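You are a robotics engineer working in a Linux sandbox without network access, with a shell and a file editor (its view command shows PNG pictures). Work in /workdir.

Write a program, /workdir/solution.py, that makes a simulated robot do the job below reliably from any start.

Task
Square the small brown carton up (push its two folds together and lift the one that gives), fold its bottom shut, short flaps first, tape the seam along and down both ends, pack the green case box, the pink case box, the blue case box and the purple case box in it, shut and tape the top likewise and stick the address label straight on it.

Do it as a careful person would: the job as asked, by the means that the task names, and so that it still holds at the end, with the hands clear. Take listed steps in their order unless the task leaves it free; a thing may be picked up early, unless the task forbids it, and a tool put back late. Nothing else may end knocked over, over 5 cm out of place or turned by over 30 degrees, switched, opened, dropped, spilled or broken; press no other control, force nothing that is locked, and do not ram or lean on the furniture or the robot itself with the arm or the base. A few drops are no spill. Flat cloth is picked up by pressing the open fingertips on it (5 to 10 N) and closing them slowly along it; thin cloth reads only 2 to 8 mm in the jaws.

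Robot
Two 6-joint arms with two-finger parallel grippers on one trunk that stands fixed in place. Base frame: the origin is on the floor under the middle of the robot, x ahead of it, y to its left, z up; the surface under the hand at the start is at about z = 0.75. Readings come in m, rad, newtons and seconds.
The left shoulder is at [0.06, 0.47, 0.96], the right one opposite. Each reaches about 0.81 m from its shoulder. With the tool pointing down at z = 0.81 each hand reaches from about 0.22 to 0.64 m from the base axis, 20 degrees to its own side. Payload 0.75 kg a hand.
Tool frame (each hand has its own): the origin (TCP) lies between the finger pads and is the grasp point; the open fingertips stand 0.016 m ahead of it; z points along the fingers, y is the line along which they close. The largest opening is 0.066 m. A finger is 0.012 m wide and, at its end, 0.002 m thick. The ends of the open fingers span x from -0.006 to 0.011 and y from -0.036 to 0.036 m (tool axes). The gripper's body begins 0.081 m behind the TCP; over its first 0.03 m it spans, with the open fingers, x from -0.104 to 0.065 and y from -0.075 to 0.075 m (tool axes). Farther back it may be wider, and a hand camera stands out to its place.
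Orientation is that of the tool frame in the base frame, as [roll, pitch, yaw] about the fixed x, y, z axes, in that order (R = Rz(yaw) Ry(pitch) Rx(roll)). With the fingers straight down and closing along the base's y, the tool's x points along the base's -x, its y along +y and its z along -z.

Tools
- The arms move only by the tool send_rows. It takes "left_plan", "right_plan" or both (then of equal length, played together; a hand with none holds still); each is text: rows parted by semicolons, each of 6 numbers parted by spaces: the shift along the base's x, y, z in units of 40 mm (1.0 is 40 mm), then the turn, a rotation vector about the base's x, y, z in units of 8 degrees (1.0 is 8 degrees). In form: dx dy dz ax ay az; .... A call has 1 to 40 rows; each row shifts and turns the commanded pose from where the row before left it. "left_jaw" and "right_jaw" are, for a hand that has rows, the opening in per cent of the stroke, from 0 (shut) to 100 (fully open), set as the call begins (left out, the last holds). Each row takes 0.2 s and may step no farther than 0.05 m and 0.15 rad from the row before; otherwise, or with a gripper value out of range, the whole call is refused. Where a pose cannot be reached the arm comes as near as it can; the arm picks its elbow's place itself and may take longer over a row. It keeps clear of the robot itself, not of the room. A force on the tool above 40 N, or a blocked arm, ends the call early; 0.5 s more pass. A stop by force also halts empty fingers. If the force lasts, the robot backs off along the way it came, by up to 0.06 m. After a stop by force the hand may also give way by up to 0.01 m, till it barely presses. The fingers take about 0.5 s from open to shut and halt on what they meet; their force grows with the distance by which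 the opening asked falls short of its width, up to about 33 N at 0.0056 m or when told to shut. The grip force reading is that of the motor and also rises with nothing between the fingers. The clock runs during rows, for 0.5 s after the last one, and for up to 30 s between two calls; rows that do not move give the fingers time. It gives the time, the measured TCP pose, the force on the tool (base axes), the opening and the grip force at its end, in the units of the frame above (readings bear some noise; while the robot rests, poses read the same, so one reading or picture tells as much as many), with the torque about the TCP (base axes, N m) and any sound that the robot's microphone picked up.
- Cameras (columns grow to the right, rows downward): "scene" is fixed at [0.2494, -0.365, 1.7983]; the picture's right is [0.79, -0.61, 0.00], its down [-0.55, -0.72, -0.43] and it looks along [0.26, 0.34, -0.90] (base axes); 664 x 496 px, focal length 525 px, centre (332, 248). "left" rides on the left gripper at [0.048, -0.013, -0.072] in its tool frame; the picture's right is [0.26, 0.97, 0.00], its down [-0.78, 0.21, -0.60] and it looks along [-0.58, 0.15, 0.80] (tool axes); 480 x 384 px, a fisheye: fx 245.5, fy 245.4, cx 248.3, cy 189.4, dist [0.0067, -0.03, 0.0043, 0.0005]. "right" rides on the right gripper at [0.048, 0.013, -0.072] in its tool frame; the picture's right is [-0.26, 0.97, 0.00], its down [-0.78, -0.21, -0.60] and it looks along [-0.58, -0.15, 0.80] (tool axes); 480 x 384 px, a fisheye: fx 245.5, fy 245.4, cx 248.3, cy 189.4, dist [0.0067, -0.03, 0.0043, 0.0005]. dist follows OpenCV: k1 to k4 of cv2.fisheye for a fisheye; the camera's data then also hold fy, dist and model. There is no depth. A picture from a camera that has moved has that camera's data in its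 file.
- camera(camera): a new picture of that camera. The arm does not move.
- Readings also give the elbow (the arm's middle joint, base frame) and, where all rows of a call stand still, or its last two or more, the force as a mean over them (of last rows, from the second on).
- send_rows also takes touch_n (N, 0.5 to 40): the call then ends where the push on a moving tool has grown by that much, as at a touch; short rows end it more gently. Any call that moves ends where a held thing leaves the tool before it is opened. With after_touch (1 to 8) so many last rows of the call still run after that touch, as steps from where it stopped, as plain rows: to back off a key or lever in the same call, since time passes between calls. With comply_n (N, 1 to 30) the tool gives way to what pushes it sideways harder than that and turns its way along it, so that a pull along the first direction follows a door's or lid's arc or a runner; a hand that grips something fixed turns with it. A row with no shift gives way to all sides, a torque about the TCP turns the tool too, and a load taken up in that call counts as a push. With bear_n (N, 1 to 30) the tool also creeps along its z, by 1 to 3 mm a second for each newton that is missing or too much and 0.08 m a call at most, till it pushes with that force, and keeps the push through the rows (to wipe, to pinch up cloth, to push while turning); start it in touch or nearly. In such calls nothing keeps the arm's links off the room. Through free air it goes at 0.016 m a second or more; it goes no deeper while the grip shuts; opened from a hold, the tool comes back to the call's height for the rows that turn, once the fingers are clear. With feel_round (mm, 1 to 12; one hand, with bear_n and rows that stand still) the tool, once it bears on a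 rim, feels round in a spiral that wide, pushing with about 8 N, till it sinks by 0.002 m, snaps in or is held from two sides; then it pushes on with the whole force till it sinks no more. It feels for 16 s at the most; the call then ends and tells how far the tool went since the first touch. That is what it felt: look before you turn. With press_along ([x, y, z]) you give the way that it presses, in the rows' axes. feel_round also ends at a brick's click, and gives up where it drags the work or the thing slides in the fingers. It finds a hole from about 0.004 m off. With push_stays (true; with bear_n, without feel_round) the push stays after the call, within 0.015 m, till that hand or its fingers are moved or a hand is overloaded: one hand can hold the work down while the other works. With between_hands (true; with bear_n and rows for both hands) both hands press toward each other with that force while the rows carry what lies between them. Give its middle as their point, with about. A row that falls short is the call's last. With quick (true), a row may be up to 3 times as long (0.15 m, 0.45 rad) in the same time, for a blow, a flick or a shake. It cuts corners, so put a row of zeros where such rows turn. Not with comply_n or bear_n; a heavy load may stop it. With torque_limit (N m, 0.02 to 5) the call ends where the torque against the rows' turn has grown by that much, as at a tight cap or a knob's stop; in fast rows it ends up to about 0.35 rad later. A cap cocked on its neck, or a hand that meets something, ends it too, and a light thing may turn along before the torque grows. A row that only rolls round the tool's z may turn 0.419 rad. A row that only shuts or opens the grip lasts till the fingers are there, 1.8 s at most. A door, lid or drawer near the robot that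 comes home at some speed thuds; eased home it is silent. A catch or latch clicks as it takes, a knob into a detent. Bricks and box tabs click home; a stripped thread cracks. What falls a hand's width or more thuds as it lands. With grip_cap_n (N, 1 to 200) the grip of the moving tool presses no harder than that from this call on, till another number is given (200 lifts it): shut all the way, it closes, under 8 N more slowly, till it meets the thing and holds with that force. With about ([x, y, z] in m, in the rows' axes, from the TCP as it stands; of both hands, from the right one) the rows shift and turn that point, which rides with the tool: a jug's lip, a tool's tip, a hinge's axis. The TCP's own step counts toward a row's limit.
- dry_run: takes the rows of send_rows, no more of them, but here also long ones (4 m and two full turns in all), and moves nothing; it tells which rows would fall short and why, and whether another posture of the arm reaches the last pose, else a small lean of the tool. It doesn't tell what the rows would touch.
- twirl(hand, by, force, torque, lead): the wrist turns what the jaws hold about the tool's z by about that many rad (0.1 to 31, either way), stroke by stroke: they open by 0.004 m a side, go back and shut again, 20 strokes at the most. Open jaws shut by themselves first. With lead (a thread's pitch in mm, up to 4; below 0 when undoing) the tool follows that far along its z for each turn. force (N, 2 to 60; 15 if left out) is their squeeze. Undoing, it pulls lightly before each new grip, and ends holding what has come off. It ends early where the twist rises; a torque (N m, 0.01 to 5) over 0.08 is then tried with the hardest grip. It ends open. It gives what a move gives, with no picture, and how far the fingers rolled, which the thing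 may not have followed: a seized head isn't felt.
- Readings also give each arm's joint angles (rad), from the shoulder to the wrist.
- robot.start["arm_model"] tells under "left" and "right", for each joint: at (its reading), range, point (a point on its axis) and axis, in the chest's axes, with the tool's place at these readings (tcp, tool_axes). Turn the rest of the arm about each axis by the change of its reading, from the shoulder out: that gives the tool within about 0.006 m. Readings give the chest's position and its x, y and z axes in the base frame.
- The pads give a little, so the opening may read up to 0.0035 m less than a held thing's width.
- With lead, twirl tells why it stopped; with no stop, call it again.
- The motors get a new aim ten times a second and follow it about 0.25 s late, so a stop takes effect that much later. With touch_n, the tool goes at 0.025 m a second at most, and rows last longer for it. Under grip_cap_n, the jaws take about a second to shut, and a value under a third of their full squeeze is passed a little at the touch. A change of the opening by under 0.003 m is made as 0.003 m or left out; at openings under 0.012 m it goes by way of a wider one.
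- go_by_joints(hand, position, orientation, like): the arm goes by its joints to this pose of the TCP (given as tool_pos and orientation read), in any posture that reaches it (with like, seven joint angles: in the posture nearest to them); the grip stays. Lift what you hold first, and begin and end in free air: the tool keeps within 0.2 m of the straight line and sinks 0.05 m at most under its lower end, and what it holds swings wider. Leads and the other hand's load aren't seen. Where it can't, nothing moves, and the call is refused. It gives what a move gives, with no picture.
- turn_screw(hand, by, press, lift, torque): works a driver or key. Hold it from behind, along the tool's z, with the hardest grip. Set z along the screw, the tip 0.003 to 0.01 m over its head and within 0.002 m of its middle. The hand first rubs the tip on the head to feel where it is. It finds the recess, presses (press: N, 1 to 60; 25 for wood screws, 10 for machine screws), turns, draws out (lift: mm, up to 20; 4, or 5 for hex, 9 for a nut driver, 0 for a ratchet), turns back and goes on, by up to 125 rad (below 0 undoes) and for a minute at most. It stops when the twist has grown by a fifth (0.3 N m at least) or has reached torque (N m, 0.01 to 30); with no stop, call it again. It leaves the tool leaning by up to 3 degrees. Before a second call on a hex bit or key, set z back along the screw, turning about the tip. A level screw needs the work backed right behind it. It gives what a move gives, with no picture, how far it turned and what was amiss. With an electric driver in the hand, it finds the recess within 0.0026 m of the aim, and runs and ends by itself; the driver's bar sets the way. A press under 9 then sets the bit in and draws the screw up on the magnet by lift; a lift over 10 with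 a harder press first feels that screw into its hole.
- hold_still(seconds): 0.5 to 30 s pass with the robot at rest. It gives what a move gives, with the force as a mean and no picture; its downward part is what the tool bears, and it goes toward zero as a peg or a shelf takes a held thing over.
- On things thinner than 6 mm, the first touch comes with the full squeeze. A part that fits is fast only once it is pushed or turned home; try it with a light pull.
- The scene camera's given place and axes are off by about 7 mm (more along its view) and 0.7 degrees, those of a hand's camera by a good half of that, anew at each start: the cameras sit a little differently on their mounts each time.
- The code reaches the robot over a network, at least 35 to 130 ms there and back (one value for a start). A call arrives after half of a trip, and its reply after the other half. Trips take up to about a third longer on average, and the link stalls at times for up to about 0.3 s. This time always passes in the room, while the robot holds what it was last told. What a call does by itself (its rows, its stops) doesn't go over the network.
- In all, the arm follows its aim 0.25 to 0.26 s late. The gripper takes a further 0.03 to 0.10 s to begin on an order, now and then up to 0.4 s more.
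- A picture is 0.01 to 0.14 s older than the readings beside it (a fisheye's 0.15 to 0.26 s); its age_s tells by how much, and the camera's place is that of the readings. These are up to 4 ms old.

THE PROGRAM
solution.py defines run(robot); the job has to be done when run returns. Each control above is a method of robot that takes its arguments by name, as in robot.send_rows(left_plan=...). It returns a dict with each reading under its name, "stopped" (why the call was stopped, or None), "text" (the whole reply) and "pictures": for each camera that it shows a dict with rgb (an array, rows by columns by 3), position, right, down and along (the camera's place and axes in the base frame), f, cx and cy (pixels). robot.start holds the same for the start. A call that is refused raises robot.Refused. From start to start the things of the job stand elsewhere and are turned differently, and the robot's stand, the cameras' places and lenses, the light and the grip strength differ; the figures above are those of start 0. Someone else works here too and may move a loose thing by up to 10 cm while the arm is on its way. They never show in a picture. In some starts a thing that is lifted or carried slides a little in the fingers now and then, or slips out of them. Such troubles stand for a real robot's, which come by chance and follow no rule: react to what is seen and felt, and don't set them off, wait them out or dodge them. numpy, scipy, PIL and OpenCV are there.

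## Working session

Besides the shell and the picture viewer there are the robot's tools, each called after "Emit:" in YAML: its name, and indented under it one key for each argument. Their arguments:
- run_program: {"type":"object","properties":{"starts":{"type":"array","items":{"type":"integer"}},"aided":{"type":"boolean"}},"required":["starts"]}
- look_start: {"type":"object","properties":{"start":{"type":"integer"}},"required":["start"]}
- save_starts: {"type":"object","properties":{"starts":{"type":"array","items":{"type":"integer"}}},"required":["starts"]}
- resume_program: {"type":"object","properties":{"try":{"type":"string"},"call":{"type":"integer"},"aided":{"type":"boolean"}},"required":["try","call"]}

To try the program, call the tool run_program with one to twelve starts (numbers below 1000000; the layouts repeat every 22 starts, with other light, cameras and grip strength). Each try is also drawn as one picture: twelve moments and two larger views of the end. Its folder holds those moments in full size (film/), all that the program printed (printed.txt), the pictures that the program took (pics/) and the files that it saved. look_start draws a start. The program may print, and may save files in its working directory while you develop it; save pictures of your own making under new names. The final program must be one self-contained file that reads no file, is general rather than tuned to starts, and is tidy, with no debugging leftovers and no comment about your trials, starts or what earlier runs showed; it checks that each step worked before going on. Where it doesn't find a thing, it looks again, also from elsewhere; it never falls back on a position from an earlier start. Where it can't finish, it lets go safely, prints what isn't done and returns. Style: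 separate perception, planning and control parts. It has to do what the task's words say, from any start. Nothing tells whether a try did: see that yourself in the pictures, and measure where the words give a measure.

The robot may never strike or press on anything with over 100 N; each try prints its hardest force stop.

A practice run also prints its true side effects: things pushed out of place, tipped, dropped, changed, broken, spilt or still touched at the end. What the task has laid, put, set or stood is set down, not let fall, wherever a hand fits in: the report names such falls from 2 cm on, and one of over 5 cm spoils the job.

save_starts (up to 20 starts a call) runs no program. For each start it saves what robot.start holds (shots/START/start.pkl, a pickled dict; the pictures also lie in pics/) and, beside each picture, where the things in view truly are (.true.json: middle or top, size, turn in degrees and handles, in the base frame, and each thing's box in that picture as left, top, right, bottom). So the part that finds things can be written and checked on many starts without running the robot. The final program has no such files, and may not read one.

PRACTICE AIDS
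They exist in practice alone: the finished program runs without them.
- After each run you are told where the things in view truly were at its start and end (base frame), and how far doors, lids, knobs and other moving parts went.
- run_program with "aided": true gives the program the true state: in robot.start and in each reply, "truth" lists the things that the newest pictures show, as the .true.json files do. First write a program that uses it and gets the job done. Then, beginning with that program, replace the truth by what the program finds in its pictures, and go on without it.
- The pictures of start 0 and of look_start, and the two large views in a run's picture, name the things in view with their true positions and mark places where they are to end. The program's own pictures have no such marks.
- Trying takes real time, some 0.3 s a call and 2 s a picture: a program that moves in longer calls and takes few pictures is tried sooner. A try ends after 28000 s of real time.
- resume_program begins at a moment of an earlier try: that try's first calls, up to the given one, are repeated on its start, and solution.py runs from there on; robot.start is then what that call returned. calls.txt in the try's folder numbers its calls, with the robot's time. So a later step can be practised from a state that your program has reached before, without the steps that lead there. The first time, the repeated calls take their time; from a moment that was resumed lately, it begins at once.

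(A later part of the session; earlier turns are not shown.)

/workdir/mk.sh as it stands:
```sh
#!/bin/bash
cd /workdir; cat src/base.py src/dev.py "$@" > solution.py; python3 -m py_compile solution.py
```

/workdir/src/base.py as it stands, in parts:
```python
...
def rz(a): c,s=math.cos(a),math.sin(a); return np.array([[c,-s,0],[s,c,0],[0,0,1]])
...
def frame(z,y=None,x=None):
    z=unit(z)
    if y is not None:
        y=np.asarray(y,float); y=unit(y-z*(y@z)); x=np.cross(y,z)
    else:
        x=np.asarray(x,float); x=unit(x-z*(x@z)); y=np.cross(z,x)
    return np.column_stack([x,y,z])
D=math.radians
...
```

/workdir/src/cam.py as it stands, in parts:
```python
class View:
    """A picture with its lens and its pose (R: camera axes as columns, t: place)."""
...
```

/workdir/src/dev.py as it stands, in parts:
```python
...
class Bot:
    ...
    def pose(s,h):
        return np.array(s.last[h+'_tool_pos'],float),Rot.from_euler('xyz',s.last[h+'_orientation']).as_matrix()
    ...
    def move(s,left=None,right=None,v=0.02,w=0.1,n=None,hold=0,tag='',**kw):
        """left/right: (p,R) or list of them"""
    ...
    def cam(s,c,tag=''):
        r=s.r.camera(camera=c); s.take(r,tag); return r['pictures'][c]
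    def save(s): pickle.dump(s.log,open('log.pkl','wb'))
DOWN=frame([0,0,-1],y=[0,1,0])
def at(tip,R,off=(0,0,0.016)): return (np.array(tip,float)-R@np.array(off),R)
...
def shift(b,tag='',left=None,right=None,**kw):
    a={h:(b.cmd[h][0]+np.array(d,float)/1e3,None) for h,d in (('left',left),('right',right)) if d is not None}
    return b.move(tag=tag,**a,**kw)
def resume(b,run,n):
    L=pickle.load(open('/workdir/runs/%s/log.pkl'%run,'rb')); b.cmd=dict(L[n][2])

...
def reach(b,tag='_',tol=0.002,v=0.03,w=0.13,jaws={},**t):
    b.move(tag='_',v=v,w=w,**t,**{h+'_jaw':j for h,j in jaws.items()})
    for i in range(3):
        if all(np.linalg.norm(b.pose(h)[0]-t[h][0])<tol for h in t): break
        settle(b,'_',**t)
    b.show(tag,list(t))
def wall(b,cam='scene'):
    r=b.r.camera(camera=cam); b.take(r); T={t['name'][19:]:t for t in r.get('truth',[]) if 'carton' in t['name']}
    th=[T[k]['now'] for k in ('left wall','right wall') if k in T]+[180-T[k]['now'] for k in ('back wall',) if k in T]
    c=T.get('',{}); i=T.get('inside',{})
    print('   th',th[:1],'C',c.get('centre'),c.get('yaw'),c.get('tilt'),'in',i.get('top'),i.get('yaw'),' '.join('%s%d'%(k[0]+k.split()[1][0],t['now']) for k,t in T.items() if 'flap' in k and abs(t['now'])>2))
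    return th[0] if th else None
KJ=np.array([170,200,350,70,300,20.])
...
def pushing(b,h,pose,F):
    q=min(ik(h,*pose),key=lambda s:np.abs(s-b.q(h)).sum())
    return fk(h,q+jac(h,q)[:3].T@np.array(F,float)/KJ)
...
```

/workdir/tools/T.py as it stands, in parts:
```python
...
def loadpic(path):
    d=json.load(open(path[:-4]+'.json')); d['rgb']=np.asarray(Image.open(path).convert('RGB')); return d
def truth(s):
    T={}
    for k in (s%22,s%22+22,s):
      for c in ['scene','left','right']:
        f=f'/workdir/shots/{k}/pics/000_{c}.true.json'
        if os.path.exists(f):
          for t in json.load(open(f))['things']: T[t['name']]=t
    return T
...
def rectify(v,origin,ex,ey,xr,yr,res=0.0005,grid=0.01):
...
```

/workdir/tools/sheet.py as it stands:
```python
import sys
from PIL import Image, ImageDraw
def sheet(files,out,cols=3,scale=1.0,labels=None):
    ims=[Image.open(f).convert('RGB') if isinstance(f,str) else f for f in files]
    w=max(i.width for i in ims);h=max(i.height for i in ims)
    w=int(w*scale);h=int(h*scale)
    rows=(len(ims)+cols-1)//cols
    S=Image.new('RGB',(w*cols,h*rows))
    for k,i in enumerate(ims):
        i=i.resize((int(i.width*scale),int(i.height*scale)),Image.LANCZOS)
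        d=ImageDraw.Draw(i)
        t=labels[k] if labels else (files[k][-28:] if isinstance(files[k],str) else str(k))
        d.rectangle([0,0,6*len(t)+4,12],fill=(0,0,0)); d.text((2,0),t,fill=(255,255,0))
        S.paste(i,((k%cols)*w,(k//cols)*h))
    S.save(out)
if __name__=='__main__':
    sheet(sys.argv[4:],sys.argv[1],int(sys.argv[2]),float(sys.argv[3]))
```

Emit:
run_program:
  starts: [1]
  aided: true

```text
start 1: the program ran to its end; ended at 234 s after 223 calls; force stops 0; side effects: none; picture: runs/016_start1/film.png
truly, at the start (base frame, m): green case box middle [0.346, 0.102, 0.769], turned -41.0 degrees; small brown carton inside top [0.435, -0.085, 0.838], turned -90.0 degrees; pink case box middle [0.376, 0.24, 0.769], turned 170.0 degrees; blue case box middle [0.487, 0.139, 0.769], turned 90.0 degrees; purple case box middle [0.692, -0.273, 0.769], turned -83.0 degrees; address label middle [0.625, 0.16, 0.825], turned -90.0 degrees; small brown carton back bottom flap middle [0.386, -0.255, 0.762], turned to 0.0 degrees (shut 90.0, open 0.0); small brown carton front bottom flap middle [0.386, -0.085, 0.752], turned to 0.0 degrees (shut 90.0, open 0.0); small brown carton back wall middle [0.48, -0.255, 0.762], turned to 178.0 degrees (shut 90.0, open 0.0); small brown carton left bottom flap middle [0.39, -0.05, 0.759], turned to 0.0 degrees (shut 90.0, open 0.0); small brown carton left wall middle [0.48, -0.05, 0.759], turned to 2.0 degrees (shut 90.0, open 0.0); small brown carton back top flap middle [0.574, -0.255, 0.762], turned to 0.0 degrees (shut 90.0, open 0.0); small brown carton front top flap middle [0.574, -0.085, 0.752], turned to 0.0 degrees (shut 90.0, open 0.0); small brown carton left top flap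 middle [0.57, -0.05, 0.759], turned to 0.0 degrees (shut 90.0, open 0.0); red tape gun middle [0.499, -0.503, 0.779], turned 5.0 degrees; label feeder middle [0.651, 0.16, 0.787], turned -90.0 degrees
truly, at the end (base frame, m): green case box middle [0.34, 0.126, 0.769], turned -33.0 degrees; small brown carton inside top [0.477, -0.045, 0.838], turned -88.0 degrees; pink case box middle [0.375, 0.24, 0.769], turned 170.0 degrees; blue case box middle [0.45, 0.177, 0.769], turned 89.0 degrees; purple case box middle [0.695, -0.273, 0.769], turned -86.0 degrees; address label middle [0.625, 0.16, 0.825], turned -90.0 degrees; small brown carton left bottom flap middle [0.431, -0.011, 0.759], turned to -0.4 degrees (shut 90.0, open 0.0); small brown carton left wall middle [0.521, -0.008, 0.759], turned to 2.0 degrees (shut 90.0, open 0.0); small brown carton right bottom flap middle [0.438, -0.251, 0.755], turned to 0.1 degrees (shut 90.0, open 0.0); red tape gun middle [0.499, -0.503, 0.779], turned 5.0 degrees; small brown carton front bottom flap middle [0.428, -0.046, 0.752], turned to 0.1 degrees (shut 90.0, open 0.0); small brown carton right wall middle [0.528, -0.248, 0.755], turned to 2.0 degrees (shut 90.0, open 0.0); small brown carton back bottom flap middle [0.433, -0.216, 0.762], turned to -0.2 degrees (shut 90.0, open 0.0); small brown carton back wall middle [0.527, -0.213, 0.762], turned to 178.0 degrees (shut 90.0, open 0.0); small brown carton left top flap middle [0.61, -0.005, 0.759], turned to -0.6 degrees (shut 90.0, open 0.0); small brown carton right top flap middle [0.618, -0.245, 0.755], turned to 0.6 degrees (shut 90.0, open 0.0)
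truly, parts that move: small brown carton back bottom flap turns from 90 (shut) to 0 (open) degrees: 0 at the start, -0.4 to 0.2 on the way, -0.2 at the end; small brown carton front bottom flap turns from 90 (shut) to 0 (open) degrees: 0 at the start, -0.1 to 7.2 on the way, 0.1 at the end; small brown carton back wall turns from 90 (shut) to 0 (open) degrees: 178 at the start, 167.5 to 178 on the way, 178 at the end; small brown carton left bottom flap turns from 90 (shut) to 0 (open) degrees: 0 at the start, -6.4 to 0.1 on the way, -0.4 at the end; small brown carton left wall turns from 90 (shut) to 0 (open) degrees: 2 at the start, 2 to 12.5 on the way, 2 at the end; small brown carton back top flap turns from 90 (shut) to 0 (open) degrees: 0 at the start, -1.9 to 0.1 on the way, -0.6 at the end; small brown carton front top flap turns from 90 (shut) to 0 (open) degrees: 0 at the start, 0 to 7.6 on the way, 0.8 at the end; small brown carton left top flap turns from 90 (shut) to 0 (open) degrees: 0 at the start, -6.8 to 0 on the way, -0.6 at the end
71 -371 795 e(-2 -24 -10) r(-1 2 -1) F(9 -16 -3) g0.0 
   th [10.7] C None None None in [0.434, -0.075, 0.839] -91.0 
y 30,24,6.5 [np.float64(0.1), np.float64(0.3), np.float64(0.2), np.float64(1.1), np.float64(5.2), np.float64(6.5)] dz 1.0 7.0 d 408.7: 9>3.1 12>6.1 dzL 0.8
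end    #91 t95 | L 472 52 764 e(10 8 12) r(-1 -2 0) F(1 4 11) g0.0 | R 460 -363 801 e(-6 -2 -8) r(1 3 0) F(4 0 -4) g0.0 
   th [2.0] C None None None in [0.434, -0.072, 0.839] -91.0 
y 30,5,1.0 [np.float64(0.1), np.float64(0.2), np.float64(0.2), np.float64(0.3), np.float64(0.3), np.float64(0.3), np.float64(0.3), np.float64(0.5), np.float64(0.5)] dz 0.6 0.7 d 409.7: 9>0.2 12>0.1 15>0.4 18>0.2 21>2.0 25>2.1 dzL -0.2
end    #118 t123 | L 474 58 763 e(22 27 3) r(0 -2 1) F(0 20 9) g0.0 | R 460 -358 793 e(-4 -24 -12) r(-1 3 -1) F(1 -18 -4) g0.0 
   th [11.1] C None None None in [0.432, -0.065, 0.839] -92.0 
x 22,5,1.0 [np.float64(0.1), np.float64(0.1), np.float64(0.2), np.float64(0.2), np.float64(0.2), np.float64(0.3), np.float64(0.4), np.float64(0.4), np.float64(0.4)] dz 0.2 0.6 d 413.9: 9>-0.3 12>-0.2 15>-0.2 18>1.3 21>1.4 25>1.4 dzL 0.2
end    #144 t152 | L 480 70 763 e(23 32 3) r(1 1 2) F(6 18 8) g0.0 | R 461 -349 793 e(-4 -28 -13) r(-2 3 -1) F(-4 -20 -2) g0.0 
   th [11.5] C None None None in [0.438, -0.056, 0.839] -93.0 
y 30,30,3.5 [np.float64(0.2), np.float64(0.2), np.float64(0.3), np.float64(0.4), np.float64(0.4), np.float64(0.3), np.float64(0.7), np.float64(2.2), np.float64(4.6)] dz -5.0 5.5 d 408.0: 9>2.1 12>9.6 dzL -5.7
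end    #168 t178 | L 477 67 763 e(6 7 5) r(-1 -1 0) F(8 -2 6) g0.0 | R 465 -346 795 e(-8 -1 -12) r(1 3 0) F(3 0 -4) g0.0 
   th [2.0] C None None None in [0.439, -0.057, 0.838] -90.0 
y 24,24,4.5 [np.float64(0.1), np.float64(0.2), np.float64(0.2), np.float64(0.3), np.float64(0.7), np.float64(3.8), np.float64(3.9), np.float64(5.1)] dz 0.0 4.4 d 410.5: 9>-0.3 12>-0.3 15>-0.5 18>1.3 21>1.9 25>2.0 dzL -0.2
end    #194 t204 | L 478 74 760 e(23 28 2) r(0 -1 2) F(5 17 7) g0.0 | R 471 -346 798 e(-2 -24 -12) r(-1 3 -1) F(2 -18 -3) g0.0 
   th [11.6] C None None None in [0.436, -0.051, 0.839] -90.0 
y 30,24,4.5 [np.float64(0.2), np.float64(0.3), np.float64(0.4), np.float64(0.6), np.float64(0.7), np.float64(3.0), np.float64(4.9)] dz -8.1 1.8 d 406.6: 9>0.1 12>0.8 15>1.4 18>3.5 21>6.2 dzL -8.1
end    #219 t230 | L 454 73 764 e(7 18 -4) r(0 0 1) F(4 8 0) g0.0 | R 467 -341 796 e(-4 -14 -12) r(-1 3 -1) F(8 -11 -4) g0.0 
   th [2.1] C None None None in [0.477, -0.04, 0.849] -89.0
```

```bash
cd /workdir; sed 's/np.float64//g' runs/016_start1/printed.txt | cut -c1-190 | head -9
```

```text
x 22,24,4.5 [(0.0), (0.4), (0.3), (0.5), (3.9), (4.1)] dz 0.0 3.6 d 413.2: 9>-0.4 12>-0.2 15>-0.2 18>1.8 21>2.1 25>2.2 dzL -0.2
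end    #21 t24 | L 474 50 762 e(23 29 2) r(1 1 2) F(1 22 9) g0.0 | R 466 -372 800 e(-3 -25 -9) r(-1 2 -1) F(4 -17 -2) g0.0 
   th [12.5] C None None None in [0.437, -0.077, 0.839] -92.0 
y 30,24,4.5 [(0.1), (0.2), (0.2), (0.0), (0.3), (3.6), (5.1)] dz -1.8 4.7 d 409.3: 9>4.6 12>8.4 dzL -6.6
end    #43 t47 | L 474 45 763 e(4 6 5) r(-1 -1 1) F(-3 6 7) g0.0 | R 461 -369 799 e(-9 -3 -9) r(0 3 0) F(5 -1 -4) g0.0 
   th [2.0] C None None None in [0.438, -0.08, 0.838] -90.0 
y 30,24,2.0 [(0.1), (0.3), (0.1), (0.2), (0.4), (0.5), (0.5), (0.3), (0.4)] dz -0.3 0.7 d 409.0: 9>0.1 12>0.4 15>0.5 18>2.3 21>2.4 25>2.3 dzL 0.0
end    #70 t74 | L 477 49 763 e(22 26 3) r(0 -2 1) F(3 17 12) g0.0 | R 471 -371 795 e(-2 -24 -10) r(-1 2 -1) F(9 -16 -3) g0.0 
   th [10.7] C None None None in [0.434, -0.075, 0.839] -91.0 
```

```bash
cd /workdir
cat > exp/e9.py <<'EOF'
def run(robot):
    b=Bot(robot)
    t=b.truth['small brown carton inside']; C=rz(D(t['yaw']+90)); o=np.array(t['top'])+C@[0.045,0,0]; o[2]=0.75
    P=lambda x,y,z:o+C@np.array([x,y,z]); Y=C[:,1]; Z=np.array([0,0,1.])
    RL=lambda l:C@frame([0.18,-math.sin(D(l)),-math.cos(D(l))],x=[0,1,0])
    RR=lambda l:C@frame([0,math.sin(D(l)),-math.cos(D(l))],x=[0,-1,0])
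    b.move(left=at(P(0,0.131,0.05),RL(24)),right=at(P(0,-0.302,0.05),RR(5)),left_jaw=0,right_jaw=0,v=0.03,w=0.13,tag='_')
    reach(b,'_',left=at(P(0,0.131,0.014),RL(24)),right=at(P(0,-0.302,0.014),RR(5)),v=0.015)
    shift(b,'_',[0,0,-19],[0,0,-15],n=5)
    tl=b.pose('left')[0]; z0=b.pose('right')[0][2]
    def R_(th,lean,sh=0,u=0.012):
        return at(P(0,-0.12-sh-0.17*math.cos(D(th))+0.003,0.007+0.17*math.sin(D(th))),RR(lean),(-0.006-u*0.287,0,0.016-u))
    def L_(sh,lean=24,dz=0): return at(tl+RL(24)[:,2]*0.016-Y*sh+Z*dz,RL(lean))
    def go(th,F,lean=5,sh=0,down=0,dl=9,ll=24,dz=0,n=4,tag=None):
        b.move(left=pushing(b,'left',L_(sh,ll,dz),-Y*F-Z*dl),right=pushing(b,'right',R_(th,lean,sh),Y*F-Z*down),n=n,tag=tag or '_')
    go(2,4); go(2,10); go(14,12); go(14,18); go(14,22,tag='open'); wall(b)
    go(25,14); go(38,9,dl=4,tag='38'); wall(b)
    go(45,7,0,0.05,dl=-4,dz=0.004,n=8); go(55,6,-8,0.11,dl=-4,dz=0.004,ll=30,n=8,tag='55'); wall(b)
    go(65,5,-18,0.11,down=2,dl=0,ll=35,n=6); go(74,4,-25,0.11,down=6,dl=0,ll=38,n=6,tag='74'); wall(b)
    shift(b,'_',Y*25+Z*15,None,n=4); shift(b,'_',Y*60+Z*60,None,n=4); wall(b)
    b.move(left=([0.35,0.3,1.05],DOWN),v=0.04,tag='_')
    for th in (90,105,120,135,150):
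        b.move(right=[pushing(b,'right',R_(a,-25,0.11),Y*3-Z*7) for a in (th-8,th)],n=4,tag='%d'%th); wall(b)
    b.cam('right')
    for th in (135,120,105):
        b.move(right=[R_(a,-25,0.11) for a in (th+8,th)],n=3,tag='%d'%th); wall(b)
    b.move(right=[R_(a,-25,0.11) for a in (90,80,70)],n=3,tag='70'); wall(b)
    shift(b,'_',None,-Y*30+Z*50,n=4); wall(b)
    robot.hold_still(seconds=15); wall(b)
    b.save()
EOF
./mk.sh exp/e9.py
```

```text
(no output)
```

Emit:
run_program:
  starts: [1]
  aided: true

```text
start 1: the program ran to its end; ended at 69 s after 48 calls; force stops 0; side effects: none; picture: runs/017_start1/film.png
truly, at the start (base frame, m): green case box middle [0.346, 0.102, 0.769], turned -41.0 degrees; small brown carton inside top [0.435, -0.085, 0.838], turned -90.0 degrees; pink case box middle [0.376, 0.24, 0.769], turned 170.0 degrees; blue case box middle [0.487, 0.139, 0.769], turned 90.0 degrees; purple case box middle [0.692, -0.273, 0.769], turned -83.0 degrees; address label middle [0.625, 0.16, 0.825], turned -90.0 degrees; small brown carton back bottom flap middle [0.386, -0.255, 0.762], turned to 0.0 degrees (shut 90.0, open 0.0); small brown carton front bottom flap middle [0.386, -0.085, 0.752], turned to 0.0 degrees (shut 90.0, open 0.0); small brown carton back wall middle [0.48, -0.255, 0.762], turned to 178.0 degrees (shut 90.0, open 0.0); small brown carton left bottom flap middle [0.39, -0.05, 0.759], turned to 0.0 degrees (shut 90.0, open 0.0); small brown carton left wall middle [0.48, -0.05, 0.759], turned to 2.0 degrees (shut 90.0, open 0.0); small brown carton back top flap middle [0.574, -0.255, 0.762], turned to 0.0 degrees (shut 90.0, open 0.0); small brown carton front top flap middle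 [0.574, -0.085, 0.752], turned to 0.0 degrees (shut 90.0, open 0.0); small brown carton left top flap middle [0.57, -0.05, 0.759], turned to 0.0 degrees (shut 90.0, open 0.0); red tape gun middle [0.499, -0.503, 0.779], turned 5.0 degrees; label feeder middle [0.651, 0.16, 0.787], turned -90.0 degrees
truly, at the end (base frame, m): green case box middle [0.346, 0.102, 0.769], turned -41.0 degrees; small brown carton inside top [0.432, -0.163, 0.838], turned -90.0 degrees; pink case box middle [0.376, 0.24, 0.769], turned 170.0 degrees; blue case box middle [0.487, 0.139, 0.769], turned 90.0 degrees; purple case box middle [0.692, -0.273, 0.769], turned -83.0 degrees; address label middle [0.625, 0.16, 0.825], turned -90.0 degrees; small brown carton back wall middle [0.477, -0.323, 0.812], turned to 160.6 degrees (shut 90.0, open 0.0); small brown carton back top flap middle [0.571, -0.323, 0.812], turned to 0.0 degrees (shut 90.0, open 0.0); small brown carton back bottom flap middle [0.383, -0.323, 0.812], turned to 0.0 degrees (shut 90.0, open 0.0); small brown carton right top flap middle [0.567, -0.363, 0.78], turned to 0.1 degrees (shut 90.0, open 0.0); small brown carton right bottom flap middle [0.387, -0.363, 0.78], turned to -0.0 degrees (shut 90.0, open 0.0); red tape gun middle [0.499, -0.503, 0.779], turned 5.0 degrees; small brown carton left wall middle [0.477, -0.122, 0.784], turned to 19.4 degrees (shut 90.0, open 0.0); small brown carton front top flap middle [0.571, -0.163, 0.752], turned to 0.1 degrees (shut 90.0, open 0.0); small brown carton front bottom flap middle [0.383, -0.163, 0.752], turned to 0.2 degrees (shut 90.0, open 0.0); small brown carton left top flap middle [0.567, -0.122, 0.784], turned to 0.0 degrees (shut 90.0, open 0.0)
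truly, parts that move: small brown carton back bottom flap turns from 90 (shut) to 0 (open) degrees: 0 at the start, 0 to 0 on the way, 0 at the end; small brown carton front bottom flap turns from 90 (shut) to 0 (open) degrees: 0 at the start, 0 to 0.2 on the way, 0.2 at the end; small brown carton back wall turns from 90 (shut) to 0 (open) degrees: 178 at the start, 108.7 to 178 on the way, 160.6 at the end; small brown carton left bottom flap turns from 90 (shut) to 0 (open) degrees: 0 at the start, 0 to 0 on the way, 0 at the end; small brown carton left wall turns from 90 (shut) to 0 (open) degrees: 2 at the start, 2 to 71.3 on the way, 19.4 at the end; small brown carton back top flap turns from 90 (shut) to 0 (open) degrees: 0 at the start, 0 to 0 on the way, 0 at the end; small brown carton front top flap turns from 90 (shut) to 0 (open) degrees: 0 at the start, 0 to 0.1 on the way, 0.1 at the end; small brown carton left top flap turns from 90 (shut) to 0 (open) degrees: 0 at the start, 0 to 0 on the way, 0 at the end
open   #11 t15 | L 470 50 763 e(19 22 4) r(0 1 1) F(4 15 8) g0.0 | R 469 -370 793 e(-7 -23 -11) r(-1 4 -1) F(1 -14 -3) g0.0 
   th [2.0] C None None None in [0.437, -0.071, 0.847] -90.0 
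38     #14 t18 | L 470 50 763 e(5 7 2) r(0 1 0) F(4 1 5) g0.0 | R 474 -346 854 e(-3 -13 -13) r(-1 3 -1) F(-2 -8 -4) g0.0 
   th [33.1] C None None None in [0.437, -0.078, 0.839] -90.0 
55     #17 t22 | L 475 -52 772 e(5 16 -10) r(2 2 0) F(-13 21 2) g0.0 | R 476 -414 895 e(-3 -5 -7) r(0 3 0) F(0 -4 -2) g0.0 
   th [53.5] C None None None in [0.44, -0.186, 0.845] -90.0 
74     #20 t26 | L 466 -59 760 e(-4 1 -3) r(0 2 -1) F(10 -10 2) g0.0 | R 475 -365 926 e(-1 -6 5) r(1 1 -1) F(-10 -8 0) g0.0 
   th [71.3] C None None None in [0.436, -0.19, 0.841] -90.0 
   th [19.4] C None None None in [0.432, -0.163, 0.838] -90.0 
90     #26 t35 | R 475 -317 929 e(-2 -3 3) r(1 1 0) F(-10 -6 -2) g0.0 
   th [19.4] C None None None in [0.432, -0.163, 0.838] -90.0 
105    #28 t38 | R 473 -273 923 e(-3 -2 3) r(1 1 0) F(-12 -9 -2) g0.0 
   th [19.4] C None None None in [0.432, -0.163, 0.838] -90.0 
120    #30 t40 | R 475 -232 904 e(-1 -2 2) r(0 2 0) F(-12 -11 -1) g0.0 
   th [19.4] C None None None in [0.432, -0.163, 0.838] -90.0 
135    #32 t42 | R 473 -198 876 e(-2 -3 2) r(1 2 0) F(-14 -12 -2) g0.0 
   th [19.4] C None None None in [0.432, -0.163, 0.838] -90.0 
150    #34 t44 | R 470 -172 843 e(-4 -4 3) r(0 2 0) F(-12 -10 1) g0.0 
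   th [19.4] C None None None in [0.432, -0.163, 0.838] -90.0 
135    #37 t46 | R 476 -198 871 e(-4 0 -14) r(-1 3 -1) F(13 13 0) g0.0 
   th [19.4] C None None None in [0.432, -0.163, 0.838] -90.0 
120    #39 t48 | R 475 -234 900 e(-5 -1 -12) r(-1 3 -1) F(13 10 -1) g0.0 
   th [19.4] C None None None in [0.432, -0.163, 0.838] -90.0 
105    #41 t50 | R 478 -273 917 e(-2 1 -12) r(0 3 -1) F(12 9 0) g0.0 
   th [19.4] C None None None in [0.432, -0.163, 0.838] -90.0 
70     #43 t52 | R 478 -374 918 e(-2 3 -7) r(0 3 -1) F(12 4 -1) g0.0 
   th [19.4] C None None None in [0.432, -0.163, 0.838] -90.0 
   th [19.4] C None None None in [0.432, -0.163, 0.838] -90.0 
   th [19.4] C None None None in [0.432, -0.163, 0.838] -90.0
```

```bash
cd /workdir; cat > exp/e9.py <<'EOF'
def run(robot):
    b=Bot(robot)
    t=b.truth['small brown carton inside']; C=rz(D(t['yaw']+90)); o=np.array(t['top'])+C@[0.045,0,0]; o[2]=0.75
    P=lambda x,y,z:o+C@np.array([x,y,z]); Y=C[:,1]; Z=np.array([0,0,1.])
    RL=lambda l:C@frame([0.18,-math.sin(D(l)),-math.cos(D(l))],x=[0,1,0])
    RR=lambda l:C@frame([0,math.sin(D(l)),-math.cos(D(l))],y=[0,1,0])
    tipR=(0,-0.034,0.016)
    b.move(left=at(P(0,0.131,0.05),RL(24)),right=at(P(0,-0.299,0.05),RR(22),tipR),left_jaw=0,right_jaw=100,v=0.03,w=0.13,tag='_')
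    reach(b,'_',left=at(P(0,0.131,0.014),RL(24)),right=at(P(0,-0.299,0.014),RR(22),tipR),v=0.015)
    shift(b,'_',[0,0,-19],[0,0,-15],n=5)
    tl=b.pose('left')[0]; z0=b.pose('right')[0][2]
    def R_(th,lean,sh=0,u=0.012,dz=0):
        return at(P(0,-0.12-sh-0.17*math.cos(D(th))+0.003-0.0035*math.sin(D(th)),0.004+0.17*math.sin(D(th))+dz),RR(lean),(0,-0.033,0.016-u))
    def L_(sh,lean=24,dz=0): return at(tl+RL(24)[:,2]*0.016-Y*sh+Z*dz,RL(lean))
    def go(th,F,lean=22,sh=0,down=0,dl=9,ll=24,dz=0,n=4,tag=None,rz=0):
        b.move(left=pushing(b,'left',L_(sh,ll,dz),-Y*F-Z*dl),right=pushing(b,'right',R_(th,lean,sh,dz=rz),Y*F-Z*down),n=n,tag=tag or '_')
    go(2,4); go(2,10); go(14,12); go(14,18); go(15,23,tag='open'); wall(b)
    go(25,14); go(38,9,dl=4,tag='38'); wall(b)
    S=0.14
    go(45,7,20,S/2,dl=-2,dz=0.003,n=8,rz=0.005); go(55,6,15,S,dl=-2,dz=0.003,ll=30,n=8,tag='55',rz=0.005); wall(b)
    go(68,5,5,S,dl=0,ll=38,n=6); go(82,4,-8,S,down=6,dl=0,ll=45,n=6,tag='82',rz=-0.01); wall(b)
    go(86,4,-10,S,down=10,dl=0,ll=45,n=4,tag='86',rz=-0.012); wall(b)
    shift(b,'_',Y*25+Z*10,None,n=4); shift(b,'_',Y*40+Z*60,None,n=4); th=wall(b)
    b.move(left=([0.35,0.3,1.05],DOWN),v=0.04,tag='_')
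    if th and th>70:
      for th in (105,120,135,150):
        b.move(right=[pushing(b,'right',R_(a,-10+(a-90)/6,S,dz=-0.01),Y*3-Z*6) for a in (th-8,th)],n=4,tag='%d'%th); wall(b)
      b.cam('right')
      for th in (135,120,105):
        b.move(right=[R_(a,-5,S) for a in (th+8,th)],n=3,tag='%d'%th); wall(b)
      b.move(right=[R_(a,0,S) for a in (90,80,70)],n=3,tag='70'); wall(b)
      shift(b,'_',None,-Y*30+Z*50,n=4); wall(b)
      robot.hold_still(seconds=15); wall(b)
    b.save()
EOF
./mk.sh exp/e9.py
```

```text
(no output)
```

Emit:
run_program:
  starts: [1]
  aided: true

```text
start 1: the program crashed; ended at 20 s after 16 calls; force stops 0; side effects: order carton right is still touched; picture: runs/018_start1/film.png
truly, at the start (base frame, m): green case box middle [0.346, 0.102, 0.769], turned -41.0 degrees; small brown carton inside top [0.435, -0.085, 0.838], turned -90.0 degrees; pink case box middle [0.376, 0.24, 0.769], turned 170.0 degrees; blue case box middle [0.487, 0.139, 0.769], turned 90.0 degrees; purple case box middle [0.692, -0.273, 0.769], turned -83.0 degrees; address label middle [0.625, 0.16, 0.825], turned -90.0 degrees; small brown carton back bottom flap middle [0.386, -0.255, 0.762], turned to 0.0 degrees (shut 90.0, open 0.0); small brown carton front bottom flap middle [0.386, -0.085, 0.752], turned to 0.0 degrees (shut 90.0, open 0.0); small brown carton back wall middle [0.48, -0.255, 0.762], turned to 178.0 degrees (shut 90.0, open 0.0); small brown carton left bottom flap middle [0.39, -0.05, 0.759], turned to 0.0 degrees (shut 90.0, open 0.0); small brown carton left wall middle [0.48, -0.05, 0.759], turned to 2.0 degrees (shut 90.0, open 0.0); small brown carton back top flap middle [0.574, -0.255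, 0.762], turned to 0.0 degrees (shut 90.0, open 0.0); small brown carton front top flap middle [0.574, -0.085, 0.752], turned to 0.0 degrees (shut 90.0, open 0.0); small brown carton left top flap middle [0.57, -0.05, 0.759], turned to 0.0 degrees (shut 90.0, open 0.0); red tape gun middle [0.499, -0.503, 0.779], turned 5.0 degrees; label feeder middle [0.651, 0.16, 0.787], turned -90.0 degrees
truly, at the end (base frame, m): green case box middle [0.346, 0.102, 0.769], turned -41.0 degrees; small brown carton inside top [0.438, -0.107, 0.888], turned -90.0 degrees; pink case box middle [0.376, 0.24, 0.769], turned 170.0 degrees; blue case box middle [0.487, 0.139, 0.769], turned 90.0 degrees; purple case box middle [0.692, -0.273, 0.769], turned -83.0 degrees; address label middle [0.625, 0.16, 0.825], turned -90.0 degrees; small brown carton back wall middle [0.476, -0.295, 0.877], turned to 178.0 degrees (shut 90.0, open 0.0); small brown carton left wall middle [0.477, -0.106, 0.798], turned to 2.0 degrees (shut 90.0, open 0.0); small brown carton back top flap middle [0.569, -0.298, 0.87], turned to 0.0 degrees (shut 90.0, open 0.0); small brown carton back bottom flap middle [0.382, -0.292, 0.884], turned to 0.0 degrees (shut 90.0, open 0.0); small brown carton left bottom flap middle [0.387, -0.103, 0.805], turned to 0.0 degrees (shut 90.0, open 0.0); small brown carton left top flap middle [0.566, -0.109, 0.792], turned to 0.0 degrees (shut 90.0, open 0.0); small brown carton front bottom flap middle [0.382, -0.138, 0.812], turned to -0.0 degrees (shut 90.0, open 0.0); small brown carton front top flap middle [0.57, -0.144, 0.798], turned to 0.0 degrees (shut 90.0, open 0.0); red tape gun middle [0.499, -0.503, 0.779], turned 5.0 degrees; label feeder middle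 [0.651, 0.16, 0.787], turned -90.0 degrees
truly, parts that move: small brown carton back bottom flap turns from 90 (shut) to 0 (open) degrees: 0 at the start, 0 to 0 on the way, 0 at the end; small brown carton front bottom flap turns from 90 (shut) to 0 (open) degrees: 0 at the start, 0 to 0 on the way, -0 at the end; small brown carton back wall turns from 90 (shut) to 0 (open) degrees: 178 at the start, 178 to 178 on the way, 178 at the end; small brown carton left bottom flap turns from 90 (shut) to 0 (open) degrees: 0 at the start, 0 to 0 on the way, 0 at the end; small brown carton left wall turns from 90 (shut) to 0 (open) degrees: 2 at the start, 2 to 2 on the way, 2 at the end; small brown carton back top flap turns from 90 (shut) to 0 (open) degrees: 0 at the start, 0 to 0 on the way, 0 at the end; small brown carton front top flap turns from 90 (shut) to 0 (open) degrees: 0 at the start, 0 to 0 on the way, 0 at the end; small brown carton left top flap turns from 90 (shut) to 0 (open) degrees: 0 at the start, 0 to 0 on the way, 0 at the end
open   #11 t15 | L 474 53 762 e(22 26 3) r(1 1 2) F(1 19 9) g0.0 | R 472 -336 805 e(-2 -28 -14) r(-2 1 -1) F(4 -19 -4) g66.2 
   th [2.0] C None None None in [0.435, -0.066, 0.848] -92.0 
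38     #14 t18 | L 473 52 763 e(7 10 2) r(0 1 0) F(4 3 7) g0.0 | R 473 -305 863 e(-4 -8 -14) r(-1 2 -1) F(-1 -3 -5) g65.9 
   th [2.0] C None None None in [0.436, -0.045, 0.871] -91.0 
Traceback (most recent call last):
  File "solution.py", line 190, in run
    go(45,7,20,S/2,dl=-2,dz=0.003,n=8,rz=0.005); go(55,6,15,S,dl=-2,dz=0.003,ll=30,n=8,tag='55',rz=0.005); wall(b)
                                                 ~~^^^^^^^^^^^^^^^^^^^^^^^^^^^^^^^^^^^^^^^^^^^^^^^^^^^^^^
  File "solution.py", line 186, in go
    b.move(left=pushing(b,'left',L_(sh,ll,dz),-Y*F-Z*dl),right=pushing(b,'right',R_(th,lean,sh,dz=rz),Y*F-Z*down),n=n,tag=tag or '_')
                ~~~~~~~^^^^^^^^^^^^^^^^^^^^^^^^^^^^^^^^^
  File "solution.py", line 167, in pushing
    q=min(ik(h,*pose),key=lambda s:np.abs(s-b.q(h)).sum())
ValueError: min() iterable argument is empty
```

```bash
cd /workdir; cat > /tmp/a.py <<'EOF'
exec(open('/workdir/tools/T.py').read())
ims=[]
for s in range(22):
    v=View(loadpic(f'/workdir/shots/{s}/pics/000_scene.png'))
    im=rectify(v,[0,0,0.75],[0,-1,0],[1,0,0],(-0.7,0.9),(0.0,1.0),res=0.004,grid=0)
    for y in (-0.3,0,0.3): cv2.line(im,(int((0.7-y)/0.004),0),(int((0.7-y)/0.004),250),(0,255,255),1)
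    for x in (0.25,0.5): cv2.line(im,(0,int((1-x)/0.004)),(400,int((1-x)/0.004)),(0,255,255),1)
    ims.append(Image.fromarray(im))
sheet(ims,'/workdir/view/a.png',4,1.0,[str(s) for s in range(22)])
EOF
python3 /tmp/a.py
```

```text
(no output)
```

View /workdir/view/a.png

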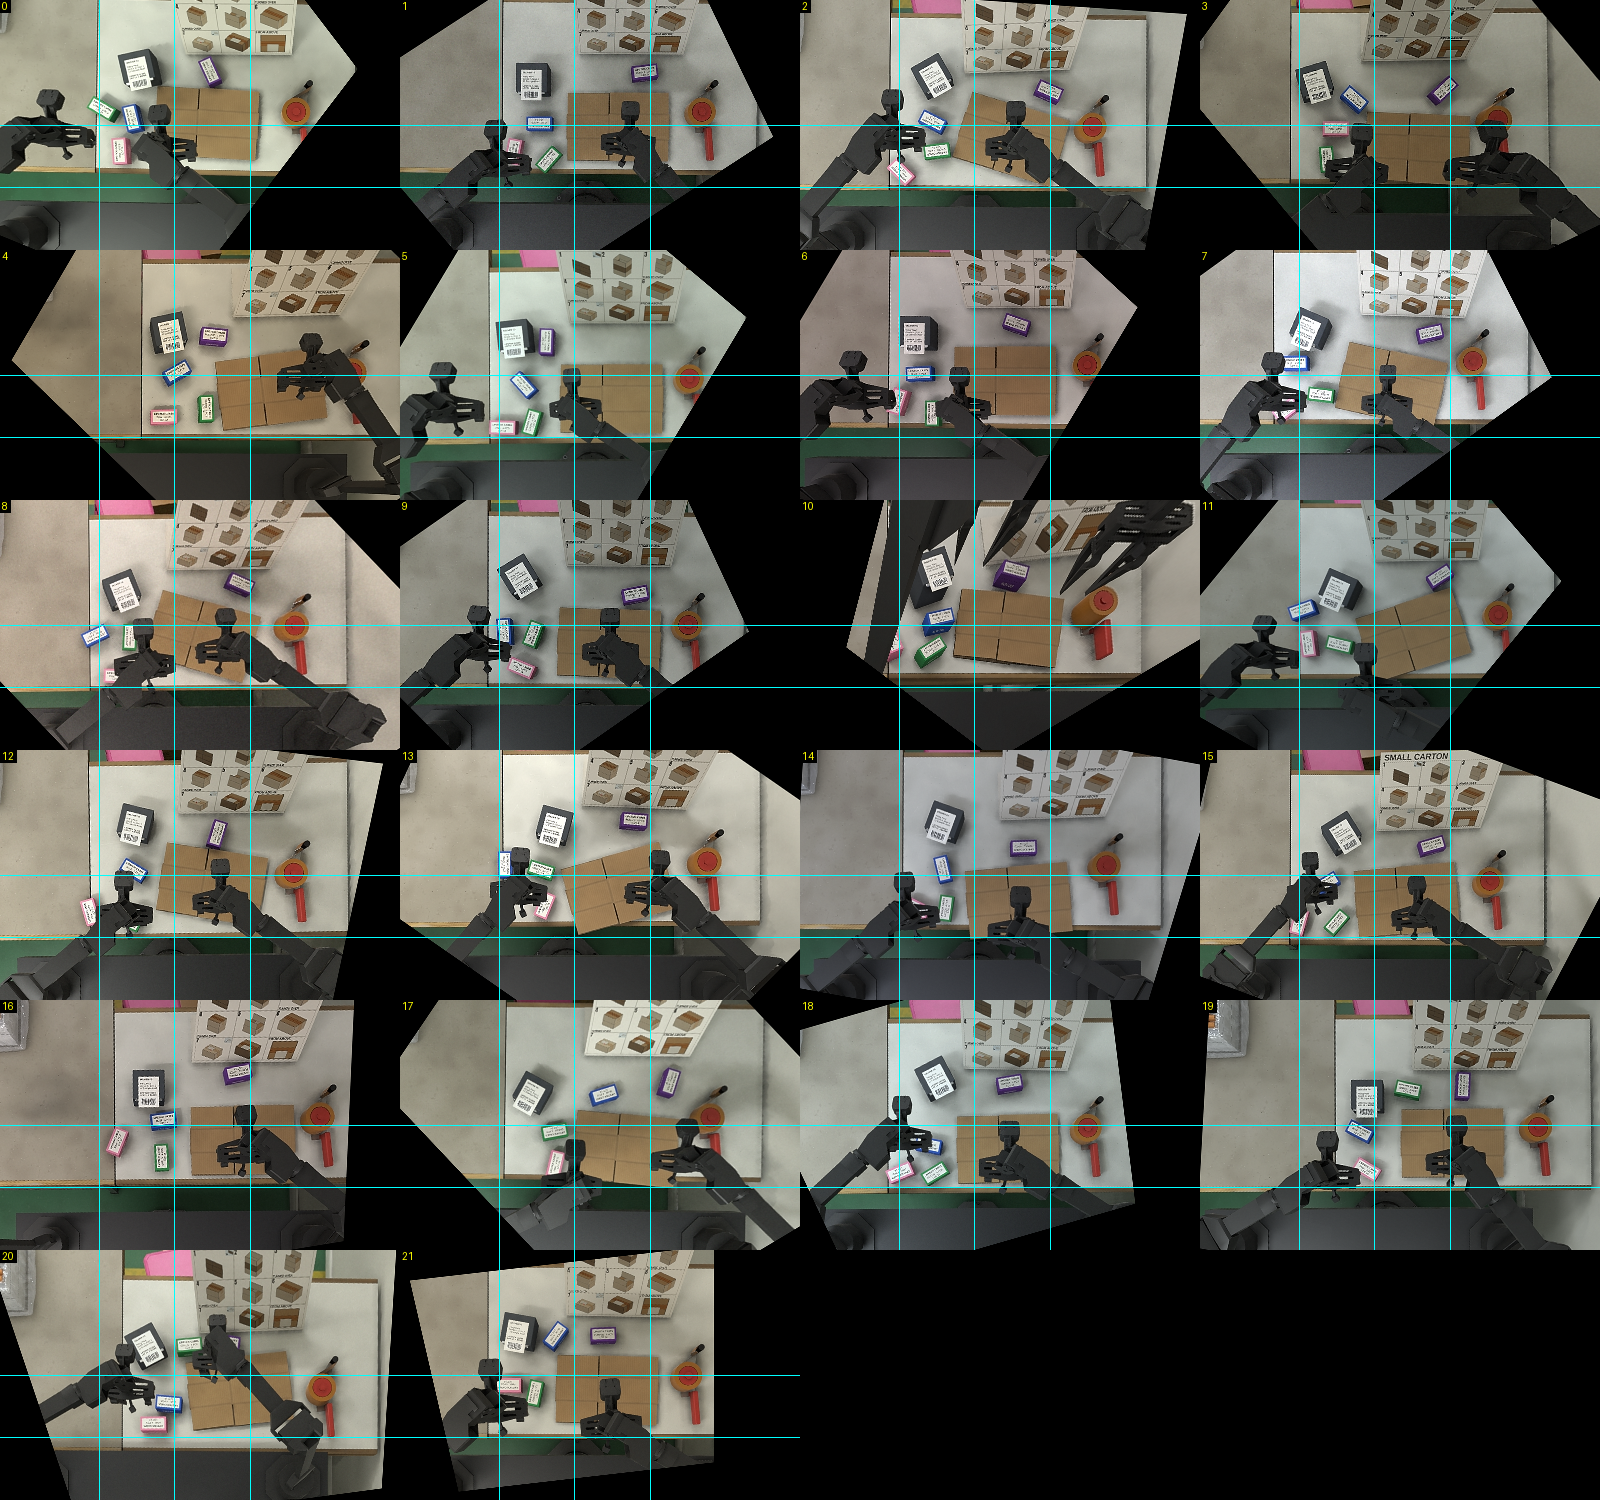

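```bash
cd /workdir
grep -n "" runs/017_start1/calls.txt | sed -n 15,26p | cut -c1-150
cat > exp/e10.py <<'EOF'
def run(robot):
    b=Bot(robot); resume(b,'017_start1',20)
    C=np.eye(3); o=np.array([0.481,-0.19,0.75])
    P=lambda x,y,z:o+C@np.array([x,y,z]); Y=C[:,1]; Z=np.array([0,0,1.])
    RL=lambda l:C@frame([0.18,-math.sin(D(l)),-math.cos(D(l))],x=[0,1,0])
    RR=lambda l:C@frame([0,math.sin(D(l)),-math.cos(D(l))],x=[0,-1,0])
    def R_(th,lean,dz=0,u=0.015):
        return at(P(0,-0.12-0.17*math.cos(D(th))+0.003,0.007+0.17*math.sin(D(th))+dz),RR(lean),(-0.006-u*0.287,0,0.016-u))
    tip=b.cmd['left'][0]+b.cmd['left'][1][:,2]*0.016
    b.move(left=at(tip+[0,-0.004,-0.003],RL(50)),right=pushing(b,'right',R_(78,-30,-0.008),Y*3-Z*3),n=6,tag='78'); wall(b)
    b.move(right=pushing(b,'right',R_(88,-32,-0.012),Y*3-Z*10),n=6,tag='88'); wall(b); b.cam('right')
    shift(b,'_',Y*25+Z*10,None,n=4); shift(b,'_',Y*40+Z*60,None,n=4); th=wall(b)
    b.move(left=([0.35,0.3,1.05],DOWN),v=0.04,tag='_')
    if th and th>70:
      for th in (105,120,135,150):
        b.move(right=[pushing(b,'right',R_(a,-32,-0.012),Y*3-Z*7) for a in (th-8,th)],n=4,tag='%d'%th); wall(b)
      b.cam('right')
      for th in (135,120,105):
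        b.move(right=[R_(a,-30) for a in (th+8,th)],n=3,tag='%d'%th); wall(b)
      b.move(right=[R_(a,-20) for a in (90,80,70)],n=3,tag='70'); wall(b)
      shift(b,'_',None,-Y*30+Z*50,n=4); wall(b)
      robot.hold_still(seconds=15); wall(b)
    b.save()
EOF
./mk.sh exp/e10.py
```

```text
15:15 18.1 s camera
16:16 20.3 s send_rows
17:17 22.4 s send_rows
18:18 22.5 s camera
19:19 24.3 s send_rows
20:20 26.1 s send_rows
21:21 26.2 s camera
22:22 27.6 s send_rows
23:23 28.9 s send_rows
24:24 29.0 s camera
25:25 33.1 s send_rows
26:26 35.3 s send_rows
```

Emit:
resume_program:
  try: "017_start1"
  call: 20
  aided: true

```text
start 1: the program ran to its end; ended at 71 s after 30 calls; force stops 1, the hardest at 40 N; side effects: none; picture: runs/019_start1/film.png
truly, at the start (base frame, m): green case box middle [0.346, 0.102, 0.769], turned -41.0 degrees; small brown carton inside top [0.435, -0.085, 0.838], turned -90.0 degrees; pink case box middle [0.376, 0.24, 0.769], turned 170.0 degrees; blue case box middle [0.487, 0.139, 0.769], turned 90.0 degrees; purple case box middle [0.692, -0.273, 0.769], turned -83.0 degrees; address label middle [0.625, 0.16, 0.825], turned -90.0 degrees; small brown carton back bottom flap middle [0.386, -0.255, 0.762], turned to 0.0 degrees (shut 90.0, open 0.0); small brown carton front bottom flap middle [0.386, -0.085, 0.752], turned to 0.0 degrees (shut 90.0, open 0.0); small brown carton back wall middle [0.48, -0.255, 0.762], turned to 178.0 degrees (shut 90.0, open 0.0); small brown carton left bottom flap middle [0.39, -0.05, 0.759], turned to 0.0 degrees (shut 90.0, open 0.0); small brown carton left wall middle [0.48, -0.05, 0.759], turned to 2.0 degrees (shut 90.0, open 0.0); small brown carton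 back top flap middle [0.574, -0.255, 0.762], turned to 0.0 degrees (shut 90.0, open 0.0); small brown carton front top flap middle [0.574, -0.085, 0.752], turned to 0.0 degrees (shut 90.0, open 0.0); small brown carton left top flap middle [0.57, -0.05, 0.759], turned to 0.0 degrees (shut 90.0, open 0.0); red tape gun middle [0.499, -0.503, 0.779], turned 5.0 degrees; label feeder middle [0.651, 0.16, 0.787], turned -90.0 degrees
truly, at the end (base frame, m): green case box middle [0.346, 0.102, 0.769], turned -41.0 degrees; small brown carton inside top [0.443, -0.183, 0.838], turned -90.0 degrees; pink case box middle [0.376, 0.24, 0.769], turned 170.0 degrees; blue case box middle [0.487, 0.139, 0.769], turned 90.0 degrees; purple case box middle [0.692, -0.273, 0.769], turned -83.0 degrees; address label middle [0.625, 0.16, 0.825], turned -90.0 degrees; small brown carton right wall middle [0.487, -0.305, 0.839], turned to 89.6 degrees (shut 90.0, open 0.0); small brown carton right bottom flap middle [0.398, -0.305, 0.838], turned to 0.0 degrees (shut 90.0, open 0.0); small brown carton right top flap middle [0.577, -0.306, 0.838], turned to -0.0 degrees (shut 90.0, open 0.0); red tape gun middle [0.499, -0.503, 0.779], turned 5.0 degrees; small brown carton back wall middle [0.488, -0.184, 0.925], turned to 90.4 degrees (shut 90.0, open 0.0); small brown carton back bottom flap middle [0.394, -0.184, 0.925], turned to 0.0 degrees (shut 90.0, open 0.0); small brown carton back top flap middle [0.582, -0.184, 0.925], turned to 0.0 degrees (shut 90.0, open 0.0); small brown carton front bottom flap middle [0.394, -0.183, 0.752], turned to 0.0 degrees (shut 90.0, open 0.0); small brown carton left wall middle [0.488, -0.062, 0.839], turned to 89.6 degrees (shut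 90.0, open 0.0); small brown carton left bottom flap middle [0.398, -0.061, 0.839], turned to 0.0 degrees (shut 90.0, open 0.0)
truly, parts that move: small brown carton back bottom flap turns from 90 (shut) to 0 (open) degrees: 0 at the start, 0 to 0 on the way, 0 at the end; small brown carton front bottom flap turns from 90 (shut) to 0 (open) degrees: 0 at the start, 0 to 0 on the way, 0 at the end; small brown carton back wall turns from 90 (shut) to 0 (open) degrees: 178 at the start, 45 to 178 on the way, 90.4 at the end; small brown carton left bottom flap turns from 90 (shut) to 0 (open) degrees: 0 at the start, 0 to 0 on the way, 0 at the end; small brown carton left wall turns from 90 (shut) to 0 (open) degrees: 2 at the start, 2 to 135 on the way, 89.6 at the end; small brown carton back top flap turns from 90 (shut) to 0 (open) degrees: 0 at the start, 0 to 0 on the way, 0 at the end; small brown carton front top flap turns from 90 (shut) to 0 (open) degrees: 0 at the start, 0 to 0 on the way, 0 at the end; small brown carton left top flap turns from 90 (shut) to 0 (open) degrees: 0 at the start, 0 to 0 on the way, 0 at the end
78     #1 t28 | L 467 -62 762 e(-3 0 4) r(0 1 -2) F(3 -1 4) g0.0 | R 479 -355 929 e(0 -9 11) r(0 1 -1) F(-12 -10 7) g0.0 
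   th [74.3] C None None None in [0.44, -0.188, 0.842] -90.0 
88     #3 t30 | R 479 -328 935 e(3 -11 26) r(1 -1 -1) F(-11 -10 21) g0.0 
   th [83.8] C None None None in [0.441, -0.189, 0.842] -90.0 
   th [82.3] C None None None in [0.441, -0.186, 0.838] -90.0 
105    #10 t39 | R 478 -265 932 e(2 2 25) r(1 -1 0) F(-11 -5 19) g0.0 
   th [103.1] C None None None in [0.441, -0.185, 0.838] -90.0 
120    #12 t42 | R 475 -227 896 e(-1 -1 7) r(1 1 0) F(-11 -10 2) g0.0 
   th [129.2] C None None None in [0.439, -0.213, 0.838] -90.0 
135    #14 t44 | R 484 -204 884 e(8 -13 23) r(0 -1 -2) F(-11 -17 17) g0.0 
   th [135.0] C None None None in [0.439, -0.204, 0.838] -90.0 
  STOP stopped in row 8 (right hand): the force on the tool passed its limit at 40 N (the readings are from after the stop); the commanded pose is now the measured one
150    #16 t46 | R 491 -184 885 e(0 0 0) r(0 0 0) F(15 14 7) g0.7 
   th [135.0] C None None None in [0.444, -0.183, 0.838] -90.0 
135    #19 t48 | R 481 -197 873 e(0 -2 -10) r(-1 1 0) F(15 14 1) g0.0 
   th [135.0] C None None None in [0.443, -0.183, 0.838] -90.0 
120    #21 t50 | R 481 -230 900 e(0 0 -10) r(-1 1 0) F(13 12 0) g0.0 
   th [120.7] C None None None in [0.443, -0.183, 0.838] -90.0 
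105    #23 t52 | R 481 -272 918 e(0 0 -9) r(0 1 0) F(13 10 0) g0.0 
   th [105.0] C None None None in [0.443, -0.183, 0.838] -90.0 
70     #25 t54 | R 482 -373 915 e(1 2 -6) r(0 1 -1) F(12 6 0) g0.0 
   th [89.6] C None None None in [0.443, -0.183, 0.838] -90.0 
   th [89.6] C None None None in [0.443, -0.183, 0.838] -90.0 
   th [89.6] C None None None in [0.443, -0.183, 0.838] -90.0
```

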